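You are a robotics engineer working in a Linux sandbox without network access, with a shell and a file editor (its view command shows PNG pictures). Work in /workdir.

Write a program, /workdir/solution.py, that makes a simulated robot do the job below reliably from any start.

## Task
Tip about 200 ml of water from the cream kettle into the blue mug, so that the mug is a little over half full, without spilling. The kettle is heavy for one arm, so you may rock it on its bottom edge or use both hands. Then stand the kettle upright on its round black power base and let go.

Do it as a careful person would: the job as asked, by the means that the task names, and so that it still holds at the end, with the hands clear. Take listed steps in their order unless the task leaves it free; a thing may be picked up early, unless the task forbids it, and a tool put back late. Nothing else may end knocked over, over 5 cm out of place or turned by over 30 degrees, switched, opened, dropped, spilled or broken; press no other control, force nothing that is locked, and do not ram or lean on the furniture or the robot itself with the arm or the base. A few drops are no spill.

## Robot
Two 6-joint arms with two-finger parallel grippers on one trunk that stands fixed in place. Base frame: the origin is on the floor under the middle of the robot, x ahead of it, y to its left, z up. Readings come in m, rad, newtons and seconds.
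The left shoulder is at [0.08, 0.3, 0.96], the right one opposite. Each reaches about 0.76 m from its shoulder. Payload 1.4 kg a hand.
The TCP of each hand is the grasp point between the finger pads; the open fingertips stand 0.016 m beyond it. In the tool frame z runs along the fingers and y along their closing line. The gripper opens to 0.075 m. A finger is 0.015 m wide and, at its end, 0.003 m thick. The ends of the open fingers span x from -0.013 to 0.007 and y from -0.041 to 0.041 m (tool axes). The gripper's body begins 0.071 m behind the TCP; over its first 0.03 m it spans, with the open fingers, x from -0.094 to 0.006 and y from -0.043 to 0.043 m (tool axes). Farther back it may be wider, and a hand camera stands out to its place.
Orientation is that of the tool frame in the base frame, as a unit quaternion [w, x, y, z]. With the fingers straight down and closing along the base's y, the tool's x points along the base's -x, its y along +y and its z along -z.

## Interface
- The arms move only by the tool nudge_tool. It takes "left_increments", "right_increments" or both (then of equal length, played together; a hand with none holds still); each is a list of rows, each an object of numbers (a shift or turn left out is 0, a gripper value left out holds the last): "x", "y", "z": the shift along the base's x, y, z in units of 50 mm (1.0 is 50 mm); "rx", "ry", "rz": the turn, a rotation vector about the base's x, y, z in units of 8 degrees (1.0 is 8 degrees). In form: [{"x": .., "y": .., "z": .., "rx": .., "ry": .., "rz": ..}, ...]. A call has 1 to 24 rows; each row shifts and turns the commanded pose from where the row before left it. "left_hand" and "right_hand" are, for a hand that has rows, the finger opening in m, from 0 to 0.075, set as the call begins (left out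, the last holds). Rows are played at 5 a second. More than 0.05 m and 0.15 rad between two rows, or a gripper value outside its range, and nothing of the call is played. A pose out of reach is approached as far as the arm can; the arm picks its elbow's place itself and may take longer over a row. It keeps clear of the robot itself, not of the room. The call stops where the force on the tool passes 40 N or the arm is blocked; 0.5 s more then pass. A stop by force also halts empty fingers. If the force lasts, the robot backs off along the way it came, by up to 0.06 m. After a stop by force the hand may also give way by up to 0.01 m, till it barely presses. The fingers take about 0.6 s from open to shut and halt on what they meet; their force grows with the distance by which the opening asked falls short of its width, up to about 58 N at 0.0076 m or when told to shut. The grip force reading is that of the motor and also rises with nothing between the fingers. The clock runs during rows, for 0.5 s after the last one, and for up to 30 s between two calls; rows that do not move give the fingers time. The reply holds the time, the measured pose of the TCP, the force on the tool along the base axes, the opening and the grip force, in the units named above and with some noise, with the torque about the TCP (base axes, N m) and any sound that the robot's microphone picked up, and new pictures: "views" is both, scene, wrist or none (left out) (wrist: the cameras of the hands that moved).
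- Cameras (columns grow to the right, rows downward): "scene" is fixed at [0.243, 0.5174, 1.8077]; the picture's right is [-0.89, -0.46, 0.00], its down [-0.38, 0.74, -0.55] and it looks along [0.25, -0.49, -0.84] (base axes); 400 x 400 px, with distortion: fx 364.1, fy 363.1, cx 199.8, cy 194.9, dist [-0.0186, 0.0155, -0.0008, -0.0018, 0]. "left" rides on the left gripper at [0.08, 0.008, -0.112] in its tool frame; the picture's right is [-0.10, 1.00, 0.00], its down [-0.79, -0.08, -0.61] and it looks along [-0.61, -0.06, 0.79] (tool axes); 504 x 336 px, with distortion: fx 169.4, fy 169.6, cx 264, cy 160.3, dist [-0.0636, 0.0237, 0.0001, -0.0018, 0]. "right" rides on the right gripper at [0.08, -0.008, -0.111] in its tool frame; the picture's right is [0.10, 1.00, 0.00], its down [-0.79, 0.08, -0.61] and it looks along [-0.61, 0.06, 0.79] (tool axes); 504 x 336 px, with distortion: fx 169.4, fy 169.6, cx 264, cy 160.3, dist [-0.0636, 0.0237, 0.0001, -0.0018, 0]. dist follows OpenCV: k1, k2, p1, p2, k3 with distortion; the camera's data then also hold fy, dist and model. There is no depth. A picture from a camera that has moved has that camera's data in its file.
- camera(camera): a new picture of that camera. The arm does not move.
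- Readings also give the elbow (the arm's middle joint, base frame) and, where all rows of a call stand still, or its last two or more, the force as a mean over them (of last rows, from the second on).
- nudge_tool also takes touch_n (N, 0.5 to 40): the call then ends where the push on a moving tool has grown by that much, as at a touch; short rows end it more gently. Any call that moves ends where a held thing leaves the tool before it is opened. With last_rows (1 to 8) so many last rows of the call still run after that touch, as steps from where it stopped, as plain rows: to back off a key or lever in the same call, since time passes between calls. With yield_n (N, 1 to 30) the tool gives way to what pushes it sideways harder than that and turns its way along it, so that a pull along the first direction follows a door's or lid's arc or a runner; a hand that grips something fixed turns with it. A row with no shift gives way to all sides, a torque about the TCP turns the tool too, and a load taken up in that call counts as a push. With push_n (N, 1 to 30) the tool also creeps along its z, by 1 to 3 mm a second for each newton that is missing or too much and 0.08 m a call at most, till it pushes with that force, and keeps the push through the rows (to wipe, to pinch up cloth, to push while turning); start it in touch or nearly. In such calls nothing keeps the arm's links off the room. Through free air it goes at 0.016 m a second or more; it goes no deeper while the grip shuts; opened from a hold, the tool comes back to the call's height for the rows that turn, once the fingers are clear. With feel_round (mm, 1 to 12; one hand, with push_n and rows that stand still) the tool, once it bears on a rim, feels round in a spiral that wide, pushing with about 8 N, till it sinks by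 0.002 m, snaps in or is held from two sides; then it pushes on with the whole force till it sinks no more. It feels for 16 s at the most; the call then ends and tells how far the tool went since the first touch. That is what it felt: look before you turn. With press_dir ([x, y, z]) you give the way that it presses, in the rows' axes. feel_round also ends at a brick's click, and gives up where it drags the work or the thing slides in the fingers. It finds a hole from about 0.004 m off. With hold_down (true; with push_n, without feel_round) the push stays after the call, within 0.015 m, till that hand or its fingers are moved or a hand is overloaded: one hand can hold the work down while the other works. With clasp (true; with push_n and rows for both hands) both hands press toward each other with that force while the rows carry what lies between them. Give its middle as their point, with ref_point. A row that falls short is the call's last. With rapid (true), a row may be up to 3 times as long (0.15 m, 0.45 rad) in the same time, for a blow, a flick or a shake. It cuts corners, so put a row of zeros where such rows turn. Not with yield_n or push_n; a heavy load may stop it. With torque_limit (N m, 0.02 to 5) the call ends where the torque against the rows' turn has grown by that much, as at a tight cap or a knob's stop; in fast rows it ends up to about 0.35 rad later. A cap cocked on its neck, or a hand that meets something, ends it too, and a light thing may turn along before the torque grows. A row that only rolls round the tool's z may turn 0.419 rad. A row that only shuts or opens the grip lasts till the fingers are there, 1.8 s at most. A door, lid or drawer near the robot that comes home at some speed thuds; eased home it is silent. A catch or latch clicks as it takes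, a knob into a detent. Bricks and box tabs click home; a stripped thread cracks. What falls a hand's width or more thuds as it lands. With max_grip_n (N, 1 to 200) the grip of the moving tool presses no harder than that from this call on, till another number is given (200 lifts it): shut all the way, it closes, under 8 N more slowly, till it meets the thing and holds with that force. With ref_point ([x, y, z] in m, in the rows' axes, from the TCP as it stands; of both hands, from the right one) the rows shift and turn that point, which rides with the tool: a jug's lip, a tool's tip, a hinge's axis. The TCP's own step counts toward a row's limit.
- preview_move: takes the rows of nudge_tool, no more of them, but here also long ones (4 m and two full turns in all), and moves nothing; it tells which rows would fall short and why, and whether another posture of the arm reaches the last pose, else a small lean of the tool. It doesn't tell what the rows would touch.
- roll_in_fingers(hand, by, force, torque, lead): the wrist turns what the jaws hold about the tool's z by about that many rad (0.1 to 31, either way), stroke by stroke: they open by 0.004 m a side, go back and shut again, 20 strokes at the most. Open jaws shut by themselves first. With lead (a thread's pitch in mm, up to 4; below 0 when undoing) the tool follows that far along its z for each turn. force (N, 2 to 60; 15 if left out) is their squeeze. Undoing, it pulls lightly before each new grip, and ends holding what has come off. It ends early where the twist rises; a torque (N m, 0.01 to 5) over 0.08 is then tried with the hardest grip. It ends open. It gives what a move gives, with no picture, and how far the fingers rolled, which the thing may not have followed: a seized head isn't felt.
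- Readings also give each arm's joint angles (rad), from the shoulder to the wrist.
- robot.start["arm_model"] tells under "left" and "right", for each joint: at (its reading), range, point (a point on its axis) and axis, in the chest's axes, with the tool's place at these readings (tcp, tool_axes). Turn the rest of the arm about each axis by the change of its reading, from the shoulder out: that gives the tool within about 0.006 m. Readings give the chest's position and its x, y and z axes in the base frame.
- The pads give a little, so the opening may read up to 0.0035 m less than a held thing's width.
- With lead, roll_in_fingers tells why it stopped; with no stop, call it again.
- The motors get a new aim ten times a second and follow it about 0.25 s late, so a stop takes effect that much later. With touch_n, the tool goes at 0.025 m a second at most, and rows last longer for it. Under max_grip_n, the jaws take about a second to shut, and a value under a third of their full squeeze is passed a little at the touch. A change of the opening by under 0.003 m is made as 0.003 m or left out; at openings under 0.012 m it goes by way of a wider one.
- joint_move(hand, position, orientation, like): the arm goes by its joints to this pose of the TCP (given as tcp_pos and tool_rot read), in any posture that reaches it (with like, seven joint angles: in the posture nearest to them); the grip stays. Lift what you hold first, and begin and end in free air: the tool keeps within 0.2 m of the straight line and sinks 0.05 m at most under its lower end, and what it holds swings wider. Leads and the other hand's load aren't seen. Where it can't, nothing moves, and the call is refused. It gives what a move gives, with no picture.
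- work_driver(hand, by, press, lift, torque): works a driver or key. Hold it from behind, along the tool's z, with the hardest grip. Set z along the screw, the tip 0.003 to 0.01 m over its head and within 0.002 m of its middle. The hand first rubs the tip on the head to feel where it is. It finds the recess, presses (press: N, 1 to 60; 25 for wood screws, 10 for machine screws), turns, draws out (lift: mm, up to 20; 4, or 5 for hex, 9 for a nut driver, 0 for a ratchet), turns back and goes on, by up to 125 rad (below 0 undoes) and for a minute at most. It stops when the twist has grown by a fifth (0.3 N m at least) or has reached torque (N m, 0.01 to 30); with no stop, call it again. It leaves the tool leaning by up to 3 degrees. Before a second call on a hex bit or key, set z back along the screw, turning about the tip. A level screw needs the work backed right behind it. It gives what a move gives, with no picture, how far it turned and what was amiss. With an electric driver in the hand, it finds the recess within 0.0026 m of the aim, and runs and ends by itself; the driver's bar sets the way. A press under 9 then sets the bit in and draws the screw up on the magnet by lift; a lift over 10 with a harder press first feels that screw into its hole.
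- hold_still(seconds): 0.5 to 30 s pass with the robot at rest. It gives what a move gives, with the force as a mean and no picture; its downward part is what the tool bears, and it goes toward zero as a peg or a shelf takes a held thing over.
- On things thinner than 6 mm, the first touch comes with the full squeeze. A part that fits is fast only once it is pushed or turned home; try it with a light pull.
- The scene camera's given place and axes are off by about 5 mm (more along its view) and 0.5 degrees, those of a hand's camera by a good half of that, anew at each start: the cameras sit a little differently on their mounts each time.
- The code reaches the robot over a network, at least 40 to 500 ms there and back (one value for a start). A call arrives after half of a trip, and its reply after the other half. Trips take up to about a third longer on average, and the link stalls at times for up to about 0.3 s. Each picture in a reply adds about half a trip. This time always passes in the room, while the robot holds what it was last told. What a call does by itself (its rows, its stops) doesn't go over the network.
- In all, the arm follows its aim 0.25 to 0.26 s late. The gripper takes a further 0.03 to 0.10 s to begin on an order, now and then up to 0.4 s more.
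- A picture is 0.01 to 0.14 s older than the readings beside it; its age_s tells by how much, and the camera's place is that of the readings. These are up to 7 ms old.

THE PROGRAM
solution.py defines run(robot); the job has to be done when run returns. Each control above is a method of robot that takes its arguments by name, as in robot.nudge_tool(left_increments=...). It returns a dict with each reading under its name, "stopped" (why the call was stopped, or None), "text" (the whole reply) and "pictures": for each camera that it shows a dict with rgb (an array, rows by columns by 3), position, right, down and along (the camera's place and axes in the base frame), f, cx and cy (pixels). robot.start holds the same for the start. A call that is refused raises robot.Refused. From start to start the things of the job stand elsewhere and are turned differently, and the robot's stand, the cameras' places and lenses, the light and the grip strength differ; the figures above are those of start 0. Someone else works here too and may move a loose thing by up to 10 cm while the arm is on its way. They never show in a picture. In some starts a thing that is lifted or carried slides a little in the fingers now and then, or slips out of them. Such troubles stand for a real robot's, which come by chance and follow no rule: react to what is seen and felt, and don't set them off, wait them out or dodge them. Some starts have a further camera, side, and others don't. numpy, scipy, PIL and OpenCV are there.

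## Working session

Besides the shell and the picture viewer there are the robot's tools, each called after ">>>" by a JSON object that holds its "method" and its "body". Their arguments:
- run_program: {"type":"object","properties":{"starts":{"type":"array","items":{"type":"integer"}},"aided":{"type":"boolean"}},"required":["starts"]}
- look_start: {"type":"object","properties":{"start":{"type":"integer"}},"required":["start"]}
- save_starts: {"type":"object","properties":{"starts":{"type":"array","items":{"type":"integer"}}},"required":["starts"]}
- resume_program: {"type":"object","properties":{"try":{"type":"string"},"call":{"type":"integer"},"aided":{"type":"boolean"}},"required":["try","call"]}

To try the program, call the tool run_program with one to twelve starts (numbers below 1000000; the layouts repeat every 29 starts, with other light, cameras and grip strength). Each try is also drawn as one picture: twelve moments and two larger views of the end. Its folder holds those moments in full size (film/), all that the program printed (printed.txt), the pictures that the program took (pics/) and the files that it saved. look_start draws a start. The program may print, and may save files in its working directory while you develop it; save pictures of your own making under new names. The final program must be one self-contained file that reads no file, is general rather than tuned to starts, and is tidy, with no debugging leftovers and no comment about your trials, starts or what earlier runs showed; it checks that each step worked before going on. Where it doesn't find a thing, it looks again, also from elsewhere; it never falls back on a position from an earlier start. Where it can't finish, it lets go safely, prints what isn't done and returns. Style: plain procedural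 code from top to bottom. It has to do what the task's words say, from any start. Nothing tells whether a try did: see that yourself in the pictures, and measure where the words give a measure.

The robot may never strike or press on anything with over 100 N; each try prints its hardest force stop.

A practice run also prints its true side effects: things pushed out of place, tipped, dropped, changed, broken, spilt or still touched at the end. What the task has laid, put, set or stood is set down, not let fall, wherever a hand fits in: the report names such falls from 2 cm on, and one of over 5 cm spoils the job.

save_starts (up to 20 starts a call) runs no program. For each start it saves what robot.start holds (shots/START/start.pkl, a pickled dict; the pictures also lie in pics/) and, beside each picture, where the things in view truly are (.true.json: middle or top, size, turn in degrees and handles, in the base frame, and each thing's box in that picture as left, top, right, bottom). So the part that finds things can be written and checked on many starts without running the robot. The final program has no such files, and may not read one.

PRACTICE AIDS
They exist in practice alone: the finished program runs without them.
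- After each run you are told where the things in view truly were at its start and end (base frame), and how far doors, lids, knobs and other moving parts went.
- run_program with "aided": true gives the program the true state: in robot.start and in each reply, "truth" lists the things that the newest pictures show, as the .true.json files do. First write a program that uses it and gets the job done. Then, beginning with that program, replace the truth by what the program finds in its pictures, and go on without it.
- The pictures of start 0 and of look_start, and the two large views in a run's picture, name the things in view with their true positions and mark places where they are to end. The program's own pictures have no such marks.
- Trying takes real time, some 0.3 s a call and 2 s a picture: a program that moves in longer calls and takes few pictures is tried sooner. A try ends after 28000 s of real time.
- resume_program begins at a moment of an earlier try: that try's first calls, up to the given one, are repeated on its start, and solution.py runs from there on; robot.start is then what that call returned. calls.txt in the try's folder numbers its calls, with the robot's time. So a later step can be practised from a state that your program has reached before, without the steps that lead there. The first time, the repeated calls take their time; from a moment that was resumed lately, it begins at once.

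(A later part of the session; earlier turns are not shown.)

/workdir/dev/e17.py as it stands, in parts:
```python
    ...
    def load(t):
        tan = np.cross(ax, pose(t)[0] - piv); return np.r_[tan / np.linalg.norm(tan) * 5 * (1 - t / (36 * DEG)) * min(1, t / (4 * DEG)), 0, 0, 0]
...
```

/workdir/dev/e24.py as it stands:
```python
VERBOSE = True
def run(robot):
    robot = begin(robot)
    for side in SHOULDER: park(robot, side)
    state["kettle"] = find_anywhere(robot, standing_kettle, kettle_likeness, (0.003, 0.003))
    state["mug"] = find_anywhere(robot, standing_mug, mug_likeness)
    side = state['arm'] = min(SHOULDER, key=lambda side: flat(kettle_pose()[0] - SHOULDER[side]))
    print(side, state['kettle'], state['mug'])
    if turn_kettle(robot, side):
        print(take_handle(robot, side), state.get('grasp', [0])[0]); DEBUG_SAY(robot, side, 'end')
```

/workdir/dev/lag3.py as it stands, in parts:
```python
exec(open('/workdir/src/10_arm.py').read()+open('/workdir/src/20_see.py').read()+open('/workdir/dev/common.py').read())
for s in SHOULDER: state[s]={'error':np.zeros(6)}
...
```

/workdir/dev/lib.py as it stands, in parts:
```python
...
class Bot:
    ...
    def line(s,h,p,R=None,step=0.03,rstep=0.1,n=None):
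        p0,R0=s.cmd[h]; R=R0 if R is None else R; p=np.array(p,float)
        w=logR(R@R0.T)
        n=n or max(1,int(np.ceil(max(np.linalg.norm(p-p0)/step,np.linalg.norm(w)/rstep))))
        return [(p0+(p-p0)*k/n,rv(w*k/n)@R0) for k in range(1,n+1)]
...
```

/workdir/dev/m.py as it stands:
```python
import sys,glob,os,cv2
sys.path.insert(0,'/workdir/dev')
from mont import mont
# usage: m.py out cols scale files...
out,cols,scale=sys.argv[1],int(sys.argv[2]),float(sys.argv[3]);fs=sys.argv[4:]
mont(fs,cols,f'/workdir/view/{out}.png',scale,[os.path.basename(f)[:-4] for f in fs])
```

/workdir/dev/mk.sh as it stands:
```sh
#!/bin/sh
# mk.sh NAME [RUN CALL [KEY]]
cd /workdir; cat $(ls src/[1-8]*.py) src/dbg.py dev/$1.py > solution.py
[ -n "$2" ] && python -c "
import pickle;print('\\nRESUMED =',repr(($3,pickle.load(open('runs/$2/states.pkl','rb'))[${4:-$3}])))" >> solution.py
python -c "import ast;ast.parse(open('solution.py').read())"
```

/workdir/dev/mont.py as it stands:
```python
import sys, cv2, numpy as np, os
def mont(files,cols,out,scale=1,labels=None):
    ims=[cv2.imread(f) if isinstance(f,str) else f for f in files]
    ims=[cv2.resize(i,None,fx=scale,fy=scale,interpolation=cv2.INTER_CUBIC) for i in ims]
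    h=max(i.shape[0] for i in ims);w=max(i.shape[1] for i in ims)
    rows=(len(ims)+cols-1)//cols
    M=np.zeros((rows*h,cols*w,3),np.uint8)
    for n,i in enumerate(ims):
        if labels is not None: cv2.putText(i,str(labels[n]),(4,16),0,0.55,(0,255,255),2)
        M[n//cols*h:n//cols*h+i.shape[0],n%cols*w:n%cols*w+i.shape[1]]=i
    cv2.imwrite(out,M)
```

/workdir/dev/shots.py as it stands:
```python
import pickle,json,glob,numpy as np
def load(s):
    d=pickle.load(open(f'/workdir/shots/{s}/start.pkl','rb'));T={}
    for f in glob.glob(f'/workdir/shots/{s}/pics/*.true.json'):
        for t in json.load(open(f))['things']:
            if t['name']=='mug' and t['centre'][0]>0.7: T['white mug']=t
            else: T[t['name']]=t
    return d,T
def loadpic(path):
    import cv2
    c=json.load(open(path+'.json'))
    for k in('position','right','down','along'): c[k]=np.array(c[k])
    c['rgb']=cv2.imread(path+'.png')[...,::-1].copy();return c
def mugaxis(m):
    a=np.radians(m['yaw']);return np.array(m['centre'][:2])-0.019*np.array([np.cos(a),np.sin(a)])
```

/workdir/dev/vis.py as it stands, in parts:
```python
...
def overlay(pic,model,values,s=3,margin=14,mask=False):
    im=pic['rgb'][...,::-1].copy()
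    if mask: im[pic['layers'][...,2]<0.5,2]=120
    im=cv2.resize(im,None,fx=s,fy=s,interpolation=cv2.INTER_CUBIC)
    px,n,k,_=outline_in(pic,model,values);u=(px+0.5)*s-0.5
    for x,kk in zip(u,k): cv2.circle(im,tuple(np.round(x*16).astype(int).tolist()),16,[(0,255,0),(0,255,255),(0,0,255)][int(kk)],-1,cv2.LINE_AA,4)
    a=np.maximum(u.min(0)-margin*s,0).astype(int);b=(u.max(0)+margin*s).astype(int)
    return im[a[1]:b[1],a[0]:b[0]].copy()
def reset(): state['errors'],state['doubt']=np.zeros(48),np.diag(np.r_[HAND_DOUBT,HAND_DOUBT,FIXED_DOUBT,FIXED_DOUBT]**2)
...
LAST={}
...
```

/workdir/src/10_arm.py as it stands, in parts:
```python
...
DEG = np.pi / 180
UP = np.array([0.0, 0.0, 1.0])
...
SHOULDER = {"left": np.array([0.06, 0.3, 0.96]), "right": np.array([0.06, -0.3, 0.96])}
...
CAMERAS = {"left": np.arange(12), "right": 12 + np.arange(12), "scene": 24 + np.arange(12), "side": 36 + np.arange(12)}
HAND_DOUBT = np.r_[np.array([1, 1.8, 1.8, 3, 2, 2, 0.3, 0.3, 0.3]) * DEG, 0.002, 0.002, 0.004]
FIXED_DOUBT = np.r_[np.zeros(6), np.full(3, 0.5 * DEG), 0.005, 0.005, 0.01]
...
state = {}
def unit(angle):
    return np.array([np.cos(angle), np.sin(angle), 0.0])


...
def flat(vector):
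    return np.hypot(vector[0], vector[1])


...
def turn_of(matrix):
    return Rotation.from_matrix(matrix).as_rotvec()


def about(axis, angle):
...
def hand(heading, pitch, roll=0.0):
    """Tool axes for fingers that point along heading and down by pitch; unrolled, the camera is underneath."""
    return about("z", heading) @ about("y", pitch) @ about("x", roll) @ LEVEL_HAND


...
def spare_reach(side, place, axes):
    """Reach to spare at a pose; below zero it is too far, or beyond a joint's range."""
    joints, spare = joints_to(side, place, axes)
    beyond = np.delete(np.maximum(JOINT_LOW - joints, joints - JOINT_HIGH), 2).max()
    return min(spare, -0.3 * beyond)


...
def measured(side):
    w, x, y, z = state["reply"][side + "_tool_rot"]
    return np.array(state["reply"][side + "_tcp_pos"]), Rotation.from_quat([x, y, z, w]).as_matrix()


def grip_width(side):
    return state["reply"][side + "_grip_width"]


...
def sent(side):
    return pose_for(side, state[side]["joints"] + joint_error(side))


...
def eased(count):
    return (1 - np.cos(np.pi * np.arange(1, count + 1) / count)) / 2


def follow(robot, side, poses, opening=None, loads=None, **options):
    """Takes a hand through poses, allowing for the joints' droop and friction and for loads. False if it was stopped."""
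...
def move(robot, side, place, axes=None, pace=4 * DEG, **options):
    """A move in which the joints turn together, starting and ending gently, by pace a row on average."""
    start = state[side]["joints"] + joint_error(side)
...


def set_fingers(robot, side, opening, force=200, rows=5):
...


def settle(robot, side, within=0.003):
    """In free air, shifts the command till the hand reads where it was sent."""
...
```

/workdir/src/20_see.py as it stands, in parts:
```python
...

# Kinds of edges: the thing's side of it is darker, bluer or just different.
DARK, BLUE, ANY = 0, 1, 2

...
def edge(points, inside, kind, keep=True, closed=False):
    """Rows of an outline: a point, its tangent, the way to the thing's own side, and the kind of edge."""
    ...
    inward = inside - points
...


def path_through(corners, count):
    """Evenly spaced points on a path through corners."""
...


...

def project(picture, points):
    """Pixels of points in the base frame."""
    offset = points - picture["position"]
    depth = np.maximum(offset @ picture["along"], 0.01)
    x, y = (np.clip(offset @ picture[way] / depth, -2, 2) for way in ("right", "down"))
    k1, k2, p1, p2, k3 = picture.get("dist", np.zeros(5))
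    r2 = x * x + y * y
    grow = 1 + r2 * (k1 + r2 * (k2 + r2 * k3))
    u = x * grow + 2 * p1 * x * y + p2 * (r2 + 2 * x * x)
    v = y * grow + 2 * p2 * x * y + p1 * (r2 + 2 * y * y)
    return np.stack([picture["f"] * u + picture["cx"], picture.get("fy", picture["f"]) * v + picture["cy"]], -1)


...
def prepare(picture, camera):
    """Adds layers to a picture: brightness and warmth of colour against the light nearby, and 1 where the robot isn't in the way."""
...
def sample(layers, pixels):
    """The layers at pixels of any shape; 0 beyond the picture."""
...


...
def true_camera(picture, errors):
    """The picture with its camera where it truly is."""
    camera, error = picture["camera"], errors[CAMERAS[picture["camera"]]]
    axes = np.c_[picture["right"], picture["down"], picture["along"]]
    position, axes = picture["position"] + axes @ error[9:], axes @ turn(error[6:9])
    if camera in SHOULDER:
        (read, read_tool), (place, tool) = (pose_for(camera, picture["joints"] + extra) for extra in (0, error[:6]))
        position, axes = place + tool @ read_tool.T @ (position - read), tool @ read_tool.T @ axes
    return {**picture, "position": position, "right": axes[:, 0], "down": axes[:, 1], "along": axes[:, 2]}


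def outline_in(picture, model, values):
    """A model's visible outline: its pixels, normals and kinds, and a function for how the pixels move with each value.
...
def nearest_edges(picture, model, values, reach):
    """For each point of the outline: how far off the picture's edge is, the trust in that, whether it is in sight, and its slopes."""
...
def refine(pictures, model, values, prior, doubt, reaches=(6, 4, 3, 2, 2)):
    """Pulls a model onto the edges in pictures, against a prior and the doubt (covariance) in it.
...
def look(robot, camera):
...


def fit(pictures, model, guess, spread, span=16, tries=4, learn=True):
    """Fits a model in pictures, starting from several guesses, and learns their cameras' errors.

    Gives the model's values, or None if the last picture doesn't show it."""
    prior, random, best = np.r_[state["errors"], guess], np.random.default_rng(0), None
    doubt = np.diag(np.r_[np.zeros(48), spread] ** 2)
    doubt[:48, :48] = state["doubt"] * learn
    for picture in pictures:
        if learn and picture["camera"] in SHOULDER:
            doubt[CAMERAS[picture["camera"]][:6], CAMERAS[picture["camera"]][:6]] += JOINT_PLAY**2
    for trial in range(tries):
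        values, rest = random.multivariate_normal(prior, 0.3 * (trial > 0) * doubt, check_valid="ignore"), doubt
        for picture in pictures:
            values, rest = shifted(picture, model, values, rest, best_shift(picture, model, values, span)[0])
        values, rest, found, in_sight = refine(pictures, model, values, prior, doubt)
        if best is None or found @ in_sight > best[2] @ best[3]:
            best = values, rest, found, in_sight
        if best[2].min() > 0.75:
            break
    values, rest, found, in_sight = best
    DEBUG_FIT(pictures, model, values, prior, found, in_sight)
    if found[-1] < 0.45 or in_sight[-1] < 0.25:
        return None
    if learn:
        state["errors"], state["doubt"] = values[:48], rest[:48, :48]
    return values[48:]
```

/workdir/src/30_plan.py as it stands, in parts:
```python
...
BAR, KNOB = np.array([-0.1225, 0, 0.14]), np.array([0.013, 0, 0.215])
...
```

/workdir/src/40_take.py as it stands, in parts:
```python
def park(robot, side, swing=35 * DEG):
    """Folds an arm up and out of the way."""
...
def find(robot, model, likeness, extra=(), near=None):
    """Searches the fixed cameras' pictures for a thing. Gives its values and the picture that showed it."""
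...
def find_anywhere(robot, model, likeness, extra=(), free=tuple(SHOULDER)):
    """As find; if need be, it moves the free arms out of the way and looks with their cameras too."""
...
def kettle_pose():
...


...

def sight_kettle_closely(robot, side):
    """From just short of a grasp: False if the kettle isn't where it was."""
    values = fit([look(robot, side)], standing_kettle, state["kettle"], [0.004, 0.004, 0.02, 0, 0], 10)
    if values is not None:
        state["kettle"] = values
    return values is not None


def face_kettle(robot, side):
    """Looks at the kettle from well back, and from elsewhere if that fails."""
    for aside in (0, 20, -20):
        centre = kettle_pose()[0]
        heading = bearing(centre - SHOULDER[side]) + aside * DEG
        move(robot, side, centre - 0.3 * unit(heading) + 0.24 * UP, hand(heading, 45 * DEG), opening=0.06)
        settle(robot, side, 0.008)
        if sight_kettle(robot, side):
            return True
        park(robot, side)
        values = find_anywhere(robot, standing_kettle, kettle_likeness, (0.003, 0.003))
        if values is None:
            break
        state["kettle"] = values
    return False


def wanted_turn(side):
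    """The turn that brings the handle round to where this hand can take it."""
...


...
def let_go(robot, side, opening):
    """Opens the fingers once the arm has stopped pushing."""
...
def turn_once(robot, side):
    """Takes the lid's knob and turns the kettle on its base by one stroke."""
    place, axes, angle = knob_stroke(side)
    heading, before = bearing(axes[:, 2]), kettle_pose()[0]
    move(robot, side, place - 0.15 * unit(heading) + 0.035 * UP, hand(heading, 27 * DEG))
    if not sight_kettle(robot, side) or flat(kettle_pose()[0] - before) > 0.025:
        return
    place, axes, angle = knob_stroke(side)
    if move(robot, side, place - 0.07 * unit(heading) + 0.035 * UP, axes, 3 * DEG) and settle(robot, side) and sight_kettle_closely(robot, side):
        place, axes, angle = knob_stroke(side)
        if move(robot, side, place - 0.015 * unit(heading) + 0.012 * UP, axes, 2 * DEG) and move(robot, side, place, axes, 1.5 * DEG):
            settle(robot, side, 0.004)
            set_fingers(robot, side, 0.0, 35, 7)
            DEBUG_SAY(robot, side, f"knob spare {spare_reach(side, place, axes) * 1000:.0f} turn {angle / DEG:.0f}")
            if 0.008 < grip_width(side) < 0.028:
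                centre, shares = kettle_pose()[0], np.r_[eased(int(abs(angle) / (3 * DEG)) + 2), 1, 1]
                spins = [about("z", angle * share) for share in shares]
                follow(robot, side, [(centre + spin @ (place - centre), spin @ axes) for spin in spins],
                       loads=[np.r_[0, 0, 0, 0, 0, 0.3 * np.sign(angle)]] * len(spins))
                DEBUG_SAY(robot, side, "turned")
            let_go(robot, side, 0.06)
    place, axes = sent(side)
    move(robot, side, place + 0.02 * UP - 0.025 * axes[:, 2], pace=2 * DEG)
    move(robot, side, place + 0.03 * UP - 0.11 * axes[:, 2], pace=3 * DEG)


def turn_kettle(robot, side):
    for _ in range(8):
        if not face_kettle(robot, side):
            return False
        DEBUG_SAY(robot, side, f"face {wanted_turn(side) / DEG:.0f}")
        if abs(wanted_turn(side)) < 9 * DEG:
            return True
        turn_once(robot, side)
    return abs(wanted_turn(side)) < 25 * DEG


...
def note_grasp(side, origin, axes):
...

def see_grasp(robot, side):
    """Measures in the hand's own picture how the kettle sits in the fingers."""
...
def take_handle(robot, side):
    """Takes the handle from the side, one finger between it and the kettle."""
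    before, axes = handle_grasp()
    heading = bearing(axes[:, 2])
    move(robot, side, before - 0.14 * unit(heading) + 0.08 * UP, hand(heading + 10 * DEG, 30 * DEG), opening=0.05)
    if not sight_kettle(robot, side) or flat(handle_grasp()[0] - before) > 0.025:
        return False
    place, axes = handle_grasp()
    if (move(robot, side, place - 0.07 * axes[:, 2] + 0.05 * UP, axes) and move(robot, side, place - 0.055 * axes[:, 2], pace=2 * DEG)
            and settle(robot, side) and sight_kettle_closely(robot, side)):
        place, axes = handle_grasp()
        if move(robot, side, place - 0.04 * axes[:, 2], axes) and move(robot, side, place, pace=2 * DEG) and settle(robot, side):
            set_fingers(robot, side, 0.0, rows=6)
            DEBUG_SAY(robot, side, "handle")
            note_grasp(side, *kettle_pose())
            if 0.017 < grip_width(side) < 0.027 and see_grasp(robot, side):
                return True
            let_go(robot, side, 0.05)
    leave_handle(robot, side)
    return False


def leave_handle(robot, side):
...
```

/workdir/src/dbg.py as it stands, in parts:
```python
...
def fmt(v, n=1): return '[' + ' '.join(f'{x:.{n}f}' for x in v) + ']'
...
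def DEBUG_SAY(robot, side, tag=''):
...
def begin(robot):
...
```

>>> {"method": "run_program", "body": {"starts": [1,11], "aided": true}}

```text
start 1: the program ran to its end; ended at 198 s after 102 calls; force stops 0; side effects: none; picture: runs/042_start1/film.png
truly, at the start (base frame, m): kettle middle [0.794, 0.068, 0.974], turned -45.0 degrees; mug middle [0.438, -0.121, 0.907], turned 21.0 degrees; kettle base middle [0.772, 0.091, 0.871], turned -45.0 degrees; ukulele middle [0.779, -0.41, 0.894], turned -137.0 degrees; cleaning sponge middle [0.587, -0.007, 0.875]; plug middle [0.511, 0.61, 0.886], turned -45.0 degrees; tap head middle [0.585, 0.514, 1.009], turned to 0.0 degrees (shut 0.0, open 85.0); ukulele a string middle [0.757, -0.412, 0.929], slid to -0.0 (shut 0.0, open 0.003); ukulele e string middle [0.765, -0.404, 0.929], slid to -0.0 (shut 0.0, open 0.003); ukulele c string middle [0.774, -0.397, 0.929], slid to -0.0 (shut 0.0, open 0.003); ukulele g string middle [0.782, -0.389, 0.929], slid to -0.0 (shut 0.0, open 0.003); picks drawer middle [0.748, -0.242, 0.66], slid to 0.0 (shut 0.0, open 0.35); bench tuner middle [0.82, -0.24, 0.87], turned -45.0 degrees; kettle switch middle [0.743, -0.017, 0.898], turned to 0.0 degrees (shut 0.0, open 14.0)
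truly, at the end (base frame, m): kettle middle [0.794, 0.068, 0.974], turned -45.0 degrees; mug middle [0.438, -0.121, 0.907], turned 21.0 degrees; kettle base middle [0.772, 0.091, 0.871], turned -45.0 degrees; kettle lid middle [0.775, 0.088, 1.075], turned to -0.0 degrees (shut 0.0, open 82.0); cleaning sponge middle [0.587, -0.007, 0.875]; kettle switch middle [0.743, -0.017, 0.898], turned to 0.0 degrees (shut 0.0, open 14.0); string packet middle [0.916, 0.166, 1.304], turned -45.0 degrees; string packet middle [0.916, 0.166, 1.312], turned -46.0 degrees; string packet middle [0.916, 0.166, 1.32], turned -47.0 degrees; metronome rod middle [0.863, -0.169, 0.99], turned to -0.0 degrees (shut -30.0, open 30.0); metronome run knob middle [0.829, -0.161, 0.896], turned to 0.0 degrees (shut 0.0, open 90.0); metronome middle [0.889, -0.143, 0.965], turned -45.0 degrees; string packet middle [1.008, 0.074, 1.304], turned -43.0 degrees; string packet middle [1.008, 0.074, 1.312], turned -46.0 degrees; string packet middle [1.008, 0.074, 1.32], turned -46.0 degrees
truly, parts that move: tap head turns from 0 (shut) to 85 (open) degrees: 0 at the start, 0 to 0 on the way, 0 at the end; ukulele a string slides from 0 (shut) to 3 (open) mm: -0 at the start, -0 to -0 on the way, -0 at the end; ukulele e string slides from 0 (shut) to 3 (open) mm: -0 at the start, -0 to -0 on the way, -0 at the end; ukulele c string slides from 0 (shut) to 3 (open) mm: -0 at the start, -0 to -0 on the way, -0 at the end; ukulele g string slides from 0 (shut) to 3 (open) mm: -0 at the start, -0 to -0 on the way, -0 at the end; picks drawer slides from 0 (shut) to 350 (open) mm: 0 at the start, 0 to 0 on the way, 0 at the end; kettle switch turns from 0 (shut) to 14 (open) degrees: 0 at the start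, 0 to 0 on the way, 0 at the end; kettle lid turns from 0 (shut) to 82 (open) degrees: -0 at the start, -0 to -0 on the way, -0 at the end
 t42 e[2 -1 6] r[-0 -1 0] w59.9 lag3 K[0.772 0.090] y-45 t0 B[0.772 0.091] y-45
  fit4 standing_ scq0.84/0.95 le[1.1 1.8 0.4 3.9 -1.4 1.2]q0.81/0.66 d[-0 -0 1 -0 -0] err[-5 -6]0
  fit5 standing_ le[0.9 1.9 0.3 3.9 -1.4 1.2]q0.38/0.40 d[-0 1 -0 0 0] err[-5 -5]0
  fit6 standing_ scq0.84/1.00 le[1.0 1.8 0.2 3.9 -1.6 1.2]q0.92/0.93 d[0 0 -2 0 0] err[-5 -6]0
face -94 #34 t65 e[1 -0 7] r[-1 -1 0] w59.9 lag2 K[0.772 0.090] y-45 t0 B[0.772 0.091] y-45
  fit7 standing_ scq0.85/0.95 le[1.2 1.8 0.2 4.1 -1.6 1.2]q0.84/0.66 d[0 -0 -0 -0 -0] err[-5 -6]0
  fit8 standing_ le[0.9 1.9 0.2 4.0 -1.6 1.2]q0.39/0.40 d[0 2 1 0 0] err[-5 -4]0
  fit9 standing_ scq0.85/1.00 le[1.1 1.8 0.1 4.1 -1.7 1.3]q0.90/0.93 d[0 0 -2 0 0] err[-5 -6]0
face -94 #46 t88 e[2 -1 7] r[-1 -1 0] w59.9 lag2 K[0.772 0.090] y-45 t0 B[0.772 0.091] y-45
  fit10 standing_ scq0.85/0.95 le[1.2 1.9 0.0 4.2 -1.8 1.3]q0.86/0.67 d[0 0 -2 -0 -0] err[-5 -6]0
  fit11 standing_ le[0.9 2.0 -0.0 4.3 -1.7 1.3]q0.40/0.41 d[-0 2 -0 0 0] err[-5 -4]-0
  fit12 standing_ scq0.85/1.00 le[1.1 2.0 -0.1 4.2 -1.8 1.4]q0.90/0.94 d[0 0 -2 -0 -0] err[-5 -6]-0
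face -94 #58 t111 e[1 -0 6] r[-0 -1 0] w59.9 lag2 K[0.772 0.090] y-45 t0 B[0.772 0.091] y-45
  fit13 standing_ scq0.84/0.95 le[1.2 1.9 -0.1 4.3 -1.8 1.3]q0.85/0.65 d[0 0 -2 -0 -0] err[-5 -6]0
  fit14 standing_ le[0.9 2.2 -0.2 4.4 -1.7 1.2]q0.42/0.41 d[-0 2 1 0 0] err[-5 -3]0
  fit15 standing_ scq0.85/1.00 le[1.2 2.0 -0.2 4.3 -1.9 1.4]q0.90/0.93 d[0 0 -1 -0 -0] err[-5 -6]-0
face -94 #70 t134 e[0 -1 7] r[-1 -1 0] w59.9 lag2 K[0.772 0.090] y-45 t0 B[0.772 0.091] y-45
  fit16 standing_ scq0.85/0.95 le[1.2 2.0 -0.2 4.4 -1.9 1.4]q0.82/0.64 d[0 0 -1 -0 -0] err[-4 -6]0
  fit17 standing_ le[1.0 2.2 -0.2 4.4 -1.8 1.3]q0.41/0.41 d[-0 2 1 0 0] err[-5 -4]0
  fit18 standing_ scq0.85/1.00 le[1.2 2.0 -0.2 4.4 -1.9 1.4]q0.91/0.93 d[0 0 -1 0 0] err[-5 -6]0
face -94 #82 t158 e[1 -1 6] r[-0 -1 0] w59.9 lag3 K[0.772 0.090] y-45 t0 B[0.772 0.091] y-45
  fit19 standing_ scq0.85/0.95 le[1.2 2.0 -0.3 4.4 -1.9 1.4]q0.83/0.66 d[0 0 -0 -0 -0] err[-4 -6]0
  fit20 standing_ le[1.1 2.2 -0.2 4.4 -1.9 1.3]q0.39/0.41 d[-0 1 1 0 0] err[-5 -4]0
  fit21 standing_ scq0.85/1.00 le[1.2 2.0 -0.3 4.4 -2.0 1.5]q0.91/0.93 d[0 0 -1 0 0] err[-4 -6]0
face -94 #94 t181 e[2 -1 6] r[-0 -1 -0] w59.9 lag3 K[0.772 0.090] y-45 t0 B[0.772 0.091] y-45
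  fit22 standing_ scq0.85/0.95 le[1.3 2.0 -0.4 4.5 -2.0 1.5]q0.84/0.68 d[0 0 -1 -0 -0] err[-4 -6]-0
  fit23 standing_ le[1.1 2.2 -0.5 4.6 -1.9 1.4]q0.37/0.41 d[-1 1 -0 0 0] err[-5 -4]-0

start 11: the program ran to its end; ended at 374 s after 174 calls; force stops 0; side effects: none; picture: runs/042_start11/film.png
truly, at the start (base frame, m): kettle middle [0.81, 0.087, 0.974], turned -90.0 degrees; mug middle [0.41, 0.196, 0.907], turned -120.0 degrees; kettle base middle [0.81, 0.118, 0.871], turned -90.0 degrees; ukulele a string middle [0.444, -0.227, 0.929], slid to -0.0 (shut 0.0, open 0.003); cleaning sponge middle [0.61, 0.18, 0.875]; ukulele a peg middle [0.412, -0.427, 0.898], turned to 0.0 degrees (shut -180.0, open 180.0); ukulele e string middle [0.455, -0.227, 0.929], slid to -0.0 (shut 0.0, open 0.003); ukulele c string middle [0.467, -0.228, 0.929], slid to -0.0 (shut 0.0, open 0.003); ukulele g string middle [0.478, -0.228, 0.929], slid to -0.0 (shut 0.0, open 0.003); ukulele e peg middle [0.41, -0.463, 0.898], turned to 0.0 degrees (shut -180.0, open 180.0); ukulele middle [0.46, -0.241, 0.894], turned 178.0 degrees; foam windscreen middle [0.59, -0.43, 0.889]; kettle switch middle [0.713, 0.063, 0.898], turned to 0.0 degrees (shut 0.0, open 14.0); bench tuner middle [0.61, -0.15, 0.87], turned -90.0 degrees; hand microphone middle [0.44, -0.629, 0.884], turned 95.0 degrees; hand microphone middle [0.54, -0.619, 0.884], turned 88.0 degrees
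truly, at the end (base frame, m): kettle middle [0.816, 0.089, 0.974], turned -103.0 degrees; mug middle [0.41, 0.196, 0.907], turned -120.0 degrees; kettle base middle [0.818, 0.121, 0.871], turned -95.0 degrees; kettle lid middle [0.823, 0.116, 1.075], turned to -0.0 degrees (shut 0.0, open 82.0); kettle switch middle [0.716, 0.087, 0.898], turned to 0.0 degrees (shut 0.0, open 14.0); cleaning sponge middle [0.61, 0.18, 0.875]; ukulele e peg middle [0.41, -0.463, 0.898], turned to 0.0 degrees (shut -180.0, open 180.0); ukulele a peg middle [0.412, -0.427, 0.898], turned to 0.0 degrees (shut -180.0, open 180.0); metronome rod middle [0.691, -0.13, 0.99], turned to -0.0 degrees (shut -30.0, open 30.0); metronome run knob middle [0.672, -0.1, 0.896], turned to 0.0 degrees (shut 0.0, open 90.0); hand microphone middle [0.44, -0.629, 0.884], turned 95.0 degrees; metronome middle [0.728, -0.13, 0.965], turned -90.0 degrees; string packet middle [0.965, 0.07, 1.304], turned -90.0 degrees; string packet middle [0.965, 0.07, 1.312], turned -91.0 degrees; string packet middle [0.965, 0.07, 1.32], turned -92.0 degrees; ukulele a string middle [0.444, -0.227, 0.929], slid to -0.0 (shut 0.0, open 0.003)
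truly, parts that move: ukulele a string slides from 0 (shut) to 3 (open) mm: -0 at the start, -0 to -0 on the way, -0 at the end; ukulele a peg turns from -180 (shut) to 180 (open) degrees: 0 at the start, 0 to 0 on the way, 0 at the end; ukulele e string slides from 0 (shut) to 3 (open) mm: -0 at the start, -0 to -0 on the way, -0 at the end; ukulele c string slides from 0 (shut) to 3 (open) mm: -0 at the start, -0 to -0 on the way, -0 at the end; ukulele g string slides from 0 (shut) to 3 (open) mm: -0 at the start, -0 to -0 on the way, -0 at the end; ukulele e peg turns from -180 (shut) to 180 (open) degrees: 0 at the start, 0 to 0 on the way, 0 at the end; kettle switch turns from 0 (shut) to 14 (open) degrees: 0 at the start, 0 to 0 on the way, 0 at the end; kettle lid turns from 0 (shut) to 82 (open) degrees: -0 at the start, -0 to 0.4 on the way, -0 at the end
[-0 0 -0] w0.0 lag10 K[0.818 0.118] y-98 t0 B[0.813 0.119] y-92
  fit9 standing_ scq0.69/1.00 le[-0.9 -0.8 0.4 -0.3 2.6 0.8]q0.84/0.83 d[0 1 -137 -1 0] err[-4 5]-1
face -37 #65 t144 e[0 0 -3] r[0 1 0] w59.8 lag12 K[0.818 0.118] y-98 t0 B[0.813 0.119] y-92
  fit10 standing_ scq0.70/1.00 le[-0.7 -0.7 0.3 -0.2 2.6 0.9]q0.77/0.73 d[0 0 -122 -1 1] err[-5 5]0
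  fit11 standing_ le[-0.9 -0.9 0.6 -0.3 2.7 0.8]q0.60/0.38 d[3 1 1 0 0] err[-2 5]0
knob spare -9 turn -16 #80 t175 e[1 -1 5] r[-1 -1 -0] w0.0 lag7 K[0.820 0.118] y-100 t0 B[0.814 0.120] y-93
  fit12 standing_ scq0.68/1.00 le[-0.9 -0.9 0.5 -0.4 2.7 0.8]q0.85/0.82 d[0 0 -134 -2 1] err[-5 5]-0
face -36 #89 t193 e[2 -0 -5] r[0 1 0] w59.8 lag14 K[0.820 0.118] y-99 t0 B[0.815 0.120] y-93
  fit13 standing_ scq0.68/1.00 le[-0.8 -0.8 0.5 -0.4 2.6 0.9]q0.78/0.73 d[-0 0 -126 -1 1] err[-5 4]0
  fit14 standing_ le[-0.9 -0.9 0.8 -0.5 2.7 0.8]q0.59/0.39 d[2 1 2 0 0] err[-3 5]0
knob spare -10 turn -16 #103 t224 e[-3 0 5] r[0 1 -0] w0.0 lag8 K[0.820 0.118] y-99 t0 B[0.815 0.120] y-93
  fit15 standing_ scq0.68/1.00 le[-1.0 -0.9 0.7 -0.6 2.6 0.9]q0.86/0.84 d[0 0 -135 -2 1] err[-5 4]-1
face -36 #111 t240 e[1 -0 1] r[0 1 0] w60.1 lag8 K[0.820 0.118] y-99 t0 B[0.815 0.120] y-93
  fit16 standing_ scq0.69/1.00 le[-0.7 -0.9 0.7 -0.7 2.6 0.9]q0.76/0.74 d[-0 -0 -131 -1 1] err[-5 4]-0
  fit17 standing_ le[-0.9 -0.9 0.9 -0.7 2.6 0.8]q0.59/0.39 d[2 1 3 0 0] err[-3 5]-0
knob spare -10 turn -16 #125 t270 e[-0 1 4] r[-0 -1 -0] w0.0 lag7 K[0.820 0.118] y-99 t0 B[0.815 0.120] y-93
  fit18 standing_ scq0.69/1.00 le[-1.0 -1.0 0.9 -0.7 2.6 0.8]q0.86/0.84 d[0 0 -139 -2 1] err[-5 4]-1
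face -36 #133 t287 e[3 0 -0] r[0 1 0] w60.5 lag9 K[0.820 0.118] y-99 t0 B[0.815 0.120] y-93
  fit19 standing_ scq0.69/1.00 le[-0.7 -0.9 0.9 -0.7 2.6 0.9]q0.76/0.74 d[-0 -0 -131 -1 1] err[-5 4]-0
  fit20 standing_ le[-0.9 -1.1 1.1 -0.8 2.6 0.8]q0.59/0.38 d[3 1 2 0 0] err[-3 5]-0
knob spare -10 turn -16 #147 t316 e[-0 2 4] r[-0 -1 -0] w1.0 lag6 K[0.823 0.120] y-102 t0 B[0.817 0.121] y-95
  fit21 standing_ scq0.71/1.00 le[-0.9 -1.1 1.1 -0.8 2.5 0.9]q0.87/0.83 d[0 0 11 -2 0] err[-6 4]0
face -32 #157 t335 e[-1 0 -2] r[0 1 -0] w60.2 lag10 K[0.823 0.120] y-103 t0 B[0.817 0.121] y-95
  fit22 standing_ scq0.72/1.00 le[-0.8 -1.1 1.1 -0.8 2.5 0.9]q0.77/0.73 d[0 -0 18 -2 1] err[-6 4]0
  fit23 standing_ le[-0.9 -1.1 1.2 -0.9 2.6 0.8]q0.59/0.37 d[2 1 5 0 0] err[-5 5]1
knob spare -12 turn -16 #170 t364 e[-2 -0 11] r[-0 -1 -0] w0.0 lag14 K[0.823 0.120] y-103 t0 B[0.818 0.121] y-95
```

```bash
cd /workdir && sed -i 's/^VERBOSE = True//' dev/e24.py && python dev/m.py a 3 0.7 runs/042_start1/fit02_left.jpg runs/042_start11/fit11_left.jpg runs/039_start1/fit12_left.jpg
```

```text
(no output)
```

View /workdir/view/a.png

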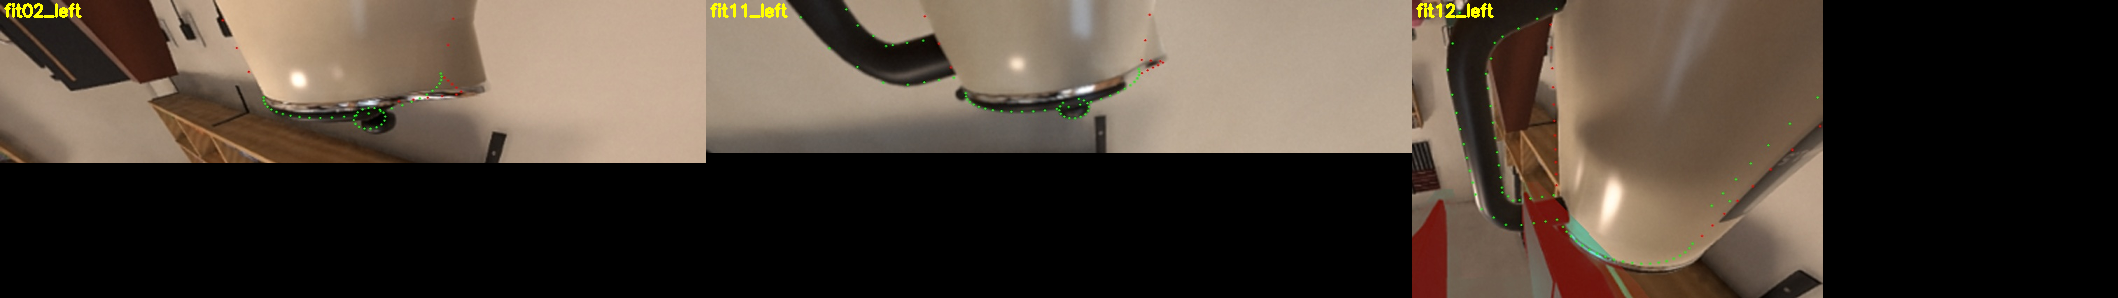

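```bash
cd /workdir && cat > dev/t2.py <<'E'
exec(open('/workdir/dev/vis.py').read())
ims=[]
for s in (1,2,6,12,11,17):
    d,T=load(s); state['reply']=d; pic=prepare(d['pictures']['left'],'left'); p,R=measured('left')
    # view the finger plane x=0.007 face on
    Y,Z=np.meshgrid(np.arange(-0.07,0.07,0.0003),np.arange(0.03,-0.075,-0.0003))
    P=p+np.stack([0*Y+0.004,Y,Z],-1)@R.T
    im=sample(pic['rgb'].astype(np.float32),project(pic,P)); im=(255*(im/255)**0.6).astype(np.uint8)[...,::-1].copy()
    for y in (-0.0375,0.0375): cv2.line(im,(int((y+0.07)/0.0003),0),(int((y+0.07)/0.0003),40),(0,255,0),1)
    for z in (0.016,0,-0.04): cv2.line(im,(200,int((0.03-z)/0.0003)),(260,int((0.03-z)/0.0003)),(0,255,0),1)
    ims.append(im)
mont(ims,3,'/workdir/view/a.png',1,['1','2','6','12','11','17'])
E
python dev/t2.py
```

```text
(no output)
```

View /workdir/view/a.png

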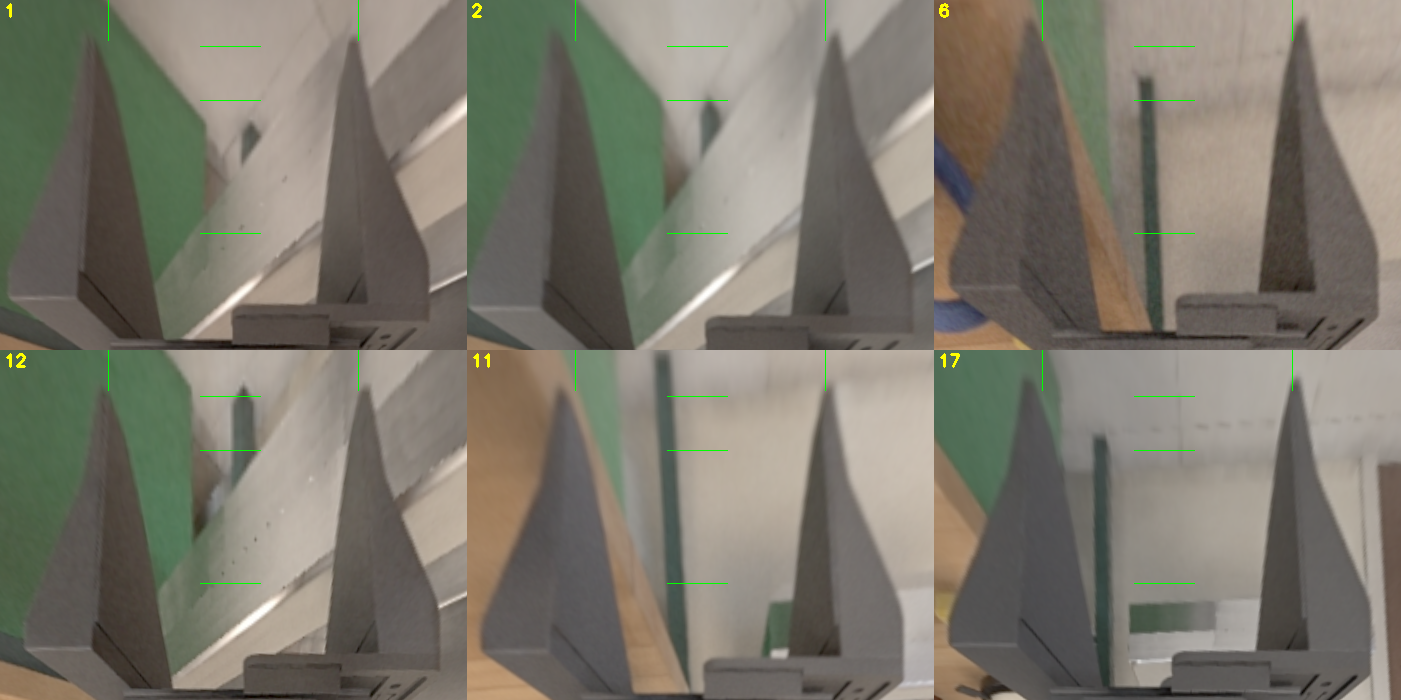

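```bash
cd /workdir && python - <<'E'
s=open('src/20_see.py').read()
s=s.replace('''    if camera in SHOULDER:
        (read, read_tool)''','''    if picture["joints"] is not None:
        (read, read_tool)''')
s=s.replace('''def project(''','''def finger_outline(half):
    """Both fingers, so far from the middle, as their hand's camera sees them."""
    sides = [(path_through(corners, 20) + [0, half, 0]) * [1, sign, 1] for corners in FINGER for sign in (-1, 1)]
    return np.vstack([edge(points, points.mean(0) + UP, ANY) for points in sides])


def project(''',1)
s=s.replace('''
# Kinds of edges''','''FINGER = [[(0.005, 0.003, 0.015), (0.005, 0.009, -0.008), (0.005, 0.019, -0.03), (0.005, 0.026, -0.048)],
          [(-0.002, 0, 0.013), (-0.012, 0, 0.0), (-0.024, 0, -0.02), (-0.036, 0, -0.04)]]

# Kinds of edges''')
s+='''

def see_fingers(robot, side):
    """Learns from the fingers' place in its picture how a hand's camera sits on its mount."""
    picture = {**look(robot, side), "joints": None}
    picture["layers"][..., 2] = 1

    def fingers(_):
        return [(lambda eye: finger_outline(grip_width(side) / 2), *measured(side))]

    fit([picture], fingers, np.zeros(0), np.zeros(0), 8)
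'''
s=s.replace('if learn and picture["camera"] in SHOULDER:','if learn and picture["joints"] is not None:')
open('src/20_see.py','w').write(s)
E
cat > dev/cal3.py <<'E'
exec(open('/workdir/dev/vis.py').read())
FINGER=np.array(FINGER,float)
V=[]
for s in range(40):
    d,T=load(s); state['reply']=d
    for side in ('left','right'):
        pic={**prepare(d['pictures'][side],side),'joints':None}; pic['layers'][...,2]=1
        V.append([pic,(lambda h,m:lambda _:[(lambda eye:finger_outline(h),*m)])(grip_width(side)/2,measured(side)),None,s,side])
keys=[(0,k,1) for k in range(4)]+[(1,k,0) for k in range(4)]
D0=state['doubt'].copy()
for it in range(5):
    H=np.eye(8)*0.01**-2; g=np.zeros(8); Q=[]
    for rec in V:
        pic,model=rec[:2]; reset()
        if it<3: fit([pic],model,np.zeros(0),np.zeros(0),8); v=LAST['fit'][2]; q=LAST['fit'][4]
        else: v,_,q,_=refine([pic],model,rec[2],np.zeros(48),D0,(3,2))
        rec[2]=v; Q.append(q[0])
        miss,trust,seen,sl=nearest_edges(pic,model,v,5 if it<2 else 2); p0,n=outline_in(pic,model,v)[:2]; B=[]
        for k in keys:
            FINGER[k]+=1e-4; B.append(((outline_in(pic,model,v)[0]-p0)*n).sum(1)/1e-4); FINGER[k]-=1e-4
        B=np.array(B).T; c=CAMERAS[rec[4]][6:]; A=sl[:,c]; w=trust/(1+(miss/(2 if it<2 else 1))**2)/2**2; sp=HAND_DOUBT[6:]
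        Haa=A.T@(w[:,None]*A)+np.diag(sp**-2.); ga=A.T@(w*miss)-v[c]/sp**2; Hab=A.T@(w[:,None]*B)
        H+=B.T@(w[:,None]*B)-Hab.T@np.linalg.solve(Haa,Hab); g+=B.T@(w*miss)-Hab.T@np.linalg.solve(Haa,ga)
    dd=np.linalg.solve(H,g)
    for k,x in zip(keys,dd): FINGER[k]+=x
    print(it,np.mean(Q).round(2),np.min(Q).round(2),np.abs(dd).max().round(4))
print(FINGER.round(4).tolist())
E_=np.array([r[2][CAMERAS[r[4]][6:]] for r in V])*np.r_[[1/DEG]*3,[1000]*3]; print(E_.mean(0).round(2),E_.std(0).round(2)); print(E_[[2,4,12,24]].round(1))
mont([overlay(r[0],r[1],r[2],1.6,14) for r in [V[i] for i in np.argsort(Q)[[0,1,2,3,20,60]]]],3,'/workdir/view/a.png',1,['']*6)
E
python dev/cal3.py
```

```text
0 0.69 0.49 0.0082
1 0.81 0.66 0.0021
2 0.81 0.68 0.0005
3 0.81 0.67 0.0001
4 0.81 0.67 0.0
[[[0.005, 0.0033, 0.015], [0.005, 0.0072, -0.008], [0.005, 0.0162, -0.03], [0.005, 0.0236, -0.048]], [[-0.0088, 0.0, 0.013], [-0.0198, 0.0, 0.0], [-0.0319, 0.0, -0.02], [-0.0463, 0.0, -0.04]]]
[-0.01  0.03  0.01  0.35  0.19  1.02] [0.06 0.09 0.04 1.52 1.34 3.01]
[[ 0.   0.2 -0.   2.7 -0.4 -0.2]
 [ 0.   0.  -0.1  1.2 -0.   6.2]
 [-0.1  0.  -0.   0.3  2.1  0.3]
 [-0.  -0.   0.  -0.4  0.  -0.8]]
```

View /workdir/view/a.png

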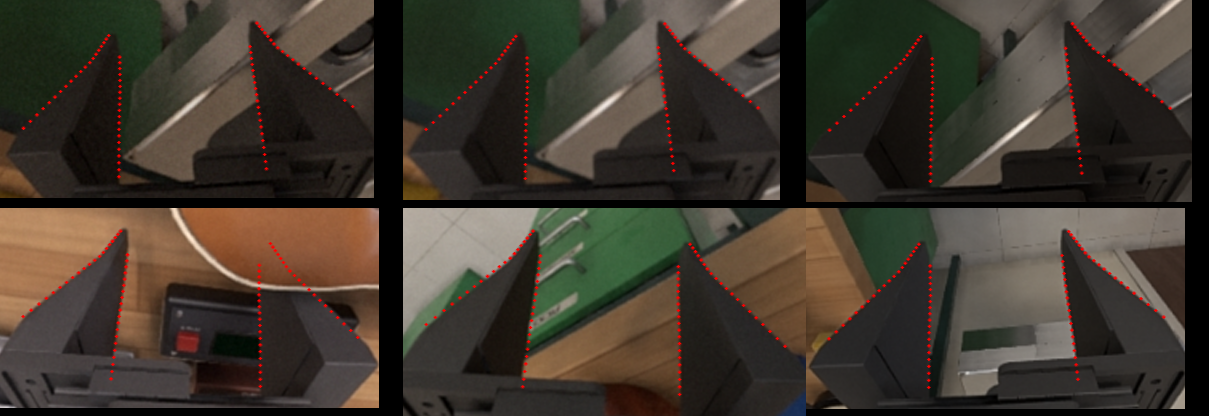

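```bash
cd /workdir && python - <<'E'
s=open('src/20_see.py').read()
a=s.index('FINGER = '); b=s.index('\n# Kinds of edges')
s=s[:a]+'''FINGER = [[(0.005, 0.0033, 0.015), (0.005, 0.0072, -0.008), (0.005, 0.0162, -0.03), (0.005, 0.0236, -0.048)],
          [(-0.0088, 0, 0.013), (-0.0198, 0, 0), (-0.0319, 0, -0.02), (-0.0463, 0, -0.04)]]
'''+s[b:]
open('src/20_see.py','w').write(s)
s=open('src/10_arm.py').read()
s=s.replace("0.3, 0.3, 0.3]) * DEG, 0.002, 0.002, 0.004]","0.3, 0.3, 0.3]) * DEG, 0.0017, 0.0017, 0.0035]")
open('src/10_arm.py','w').write(s)
s=open('src/40_take.py').read()
a=s.index('def sight_kettle_closely'); b=s.index('def face_kettle')
s=s[:a]+'''def kettle_stays(robot):
    """Just before a grasp: False if a fixed camera shows that the kettle has been moved."""
    values = find(robot, standing_kettle, kettle_likeness, (0.003, 0.003), state["kettle"])[0]
    return values is None or flat(values - state["kettle"]) < 0.012


'''+s[b:]
a=s.index('    if move(robot, side, place - 0.07 * unit(heading) + 0.035 * UP'); b=s.index('    place, axes = sent(side)\n    move(robot, side, place + 0.02')
s=s[:a]+'''    if (move(robot, side, place - 0.07 * unit(heading) + 0.025 * UP, axes, 3 * DEG) and kettle_stays(robot)
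            and move(robot, side, place - 0.015 * unit(heading) + 0.012 * UP, axes, 2 * DEG) and move(robot, side, place, axes, 1.5 * DEG)):
        settle(robot, side, 0.004)
        set_fingers(robot, side, 0.0, 35, 7)
        DEBUG_SAY(robot, side, f"knob spare {spare_reach(side, place, axes) * 1000:.0f} turn {angle / DEG:.0f}")
        if 0.008 < grip_width(side) < 0.028:
            centre, shares = kettle_pose()[0], np.r_[eased(int(abs(angle) / (3 * DEG)) + 2), 1, 1]
            spins = [about("z", angle * share) for share in shares]
            follow(robot, side, [(centre + spin @ (place - centre), spin @ axes) for spin in spins],
                   loads=[np.r_[0, 0, 0, 0, 0, 0.3 * np.sign(angle)]] * len(spins))
            DEBUG_SAY(robot, side, "turned")
        let_go(robot, side, 0.06)
'''+s[b:]
a=s.index('    if (move(robot, side, place - 0.07 * axes[:, 2] + 0.05 * UP'); b=s.index('    leave_handle(robot, side)\n    return False')
s=s[:a]+'''    if (move(robot, side, place - 0.07 * axes[:, 2] + 0.05 * UP, axes) and move(robot, side, place - 0.05 * axes[:, 2], pace=2 * DEG)
            and settle(robot, side) and kettle_stays(robot) and move(robot, side, place, axes, 2 * DEG) and settle(robot, side)):
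        set_fingers(robot, side, 0.0, rows=6)
        DEBUG_SAY(robot, side, "handle")
        note_grasp(side, *kettle_pose())
        if 0.017 < grip_width(side) < 0.027 and see_grasp(robot, side):
            return True
        let_go(robot, side, 0.05)
'''+s[b:]
s=s.replace('''        DEBUG_SAY(robot, side, f"face {wanted_turn(side) / DEG:.0f}")\n''','')
open('src/40_take.py','w').write(s)
E
cat > dev/e24.py <<'E'
def run(robot):
    robot = begin(robot)
    for side in SHOULDER: park(robot, side); see_fingers(robot, side)
    state["kettle"] = find_anywhere(robot, standing_kettle, kettle_likeness, (0.003, 0.003))
    state["mug"] = find_anywhere(robot, standing_mug, mug_likeness)
    side = state['arm'] = min(SHOULDER, key=lambda side: flat(kettle_pose()[0] - SHOULDER[side]))
    if turn_kettle(robot, side):
        ok = take_handle(robot, side); G, T = state.get('grasp', (np.zeros(3), np.eye(3)))
        DEBUG_SAY(robot, side, f"end {ok} {fmt((G - BAR) * 1000, 0)} {fmt(turn_of(T @ hand(-85 * DEG, -5 * DEG).T) / DEG)}")
E
sh dev/mk.sh e24
```

```text
(no output)
```

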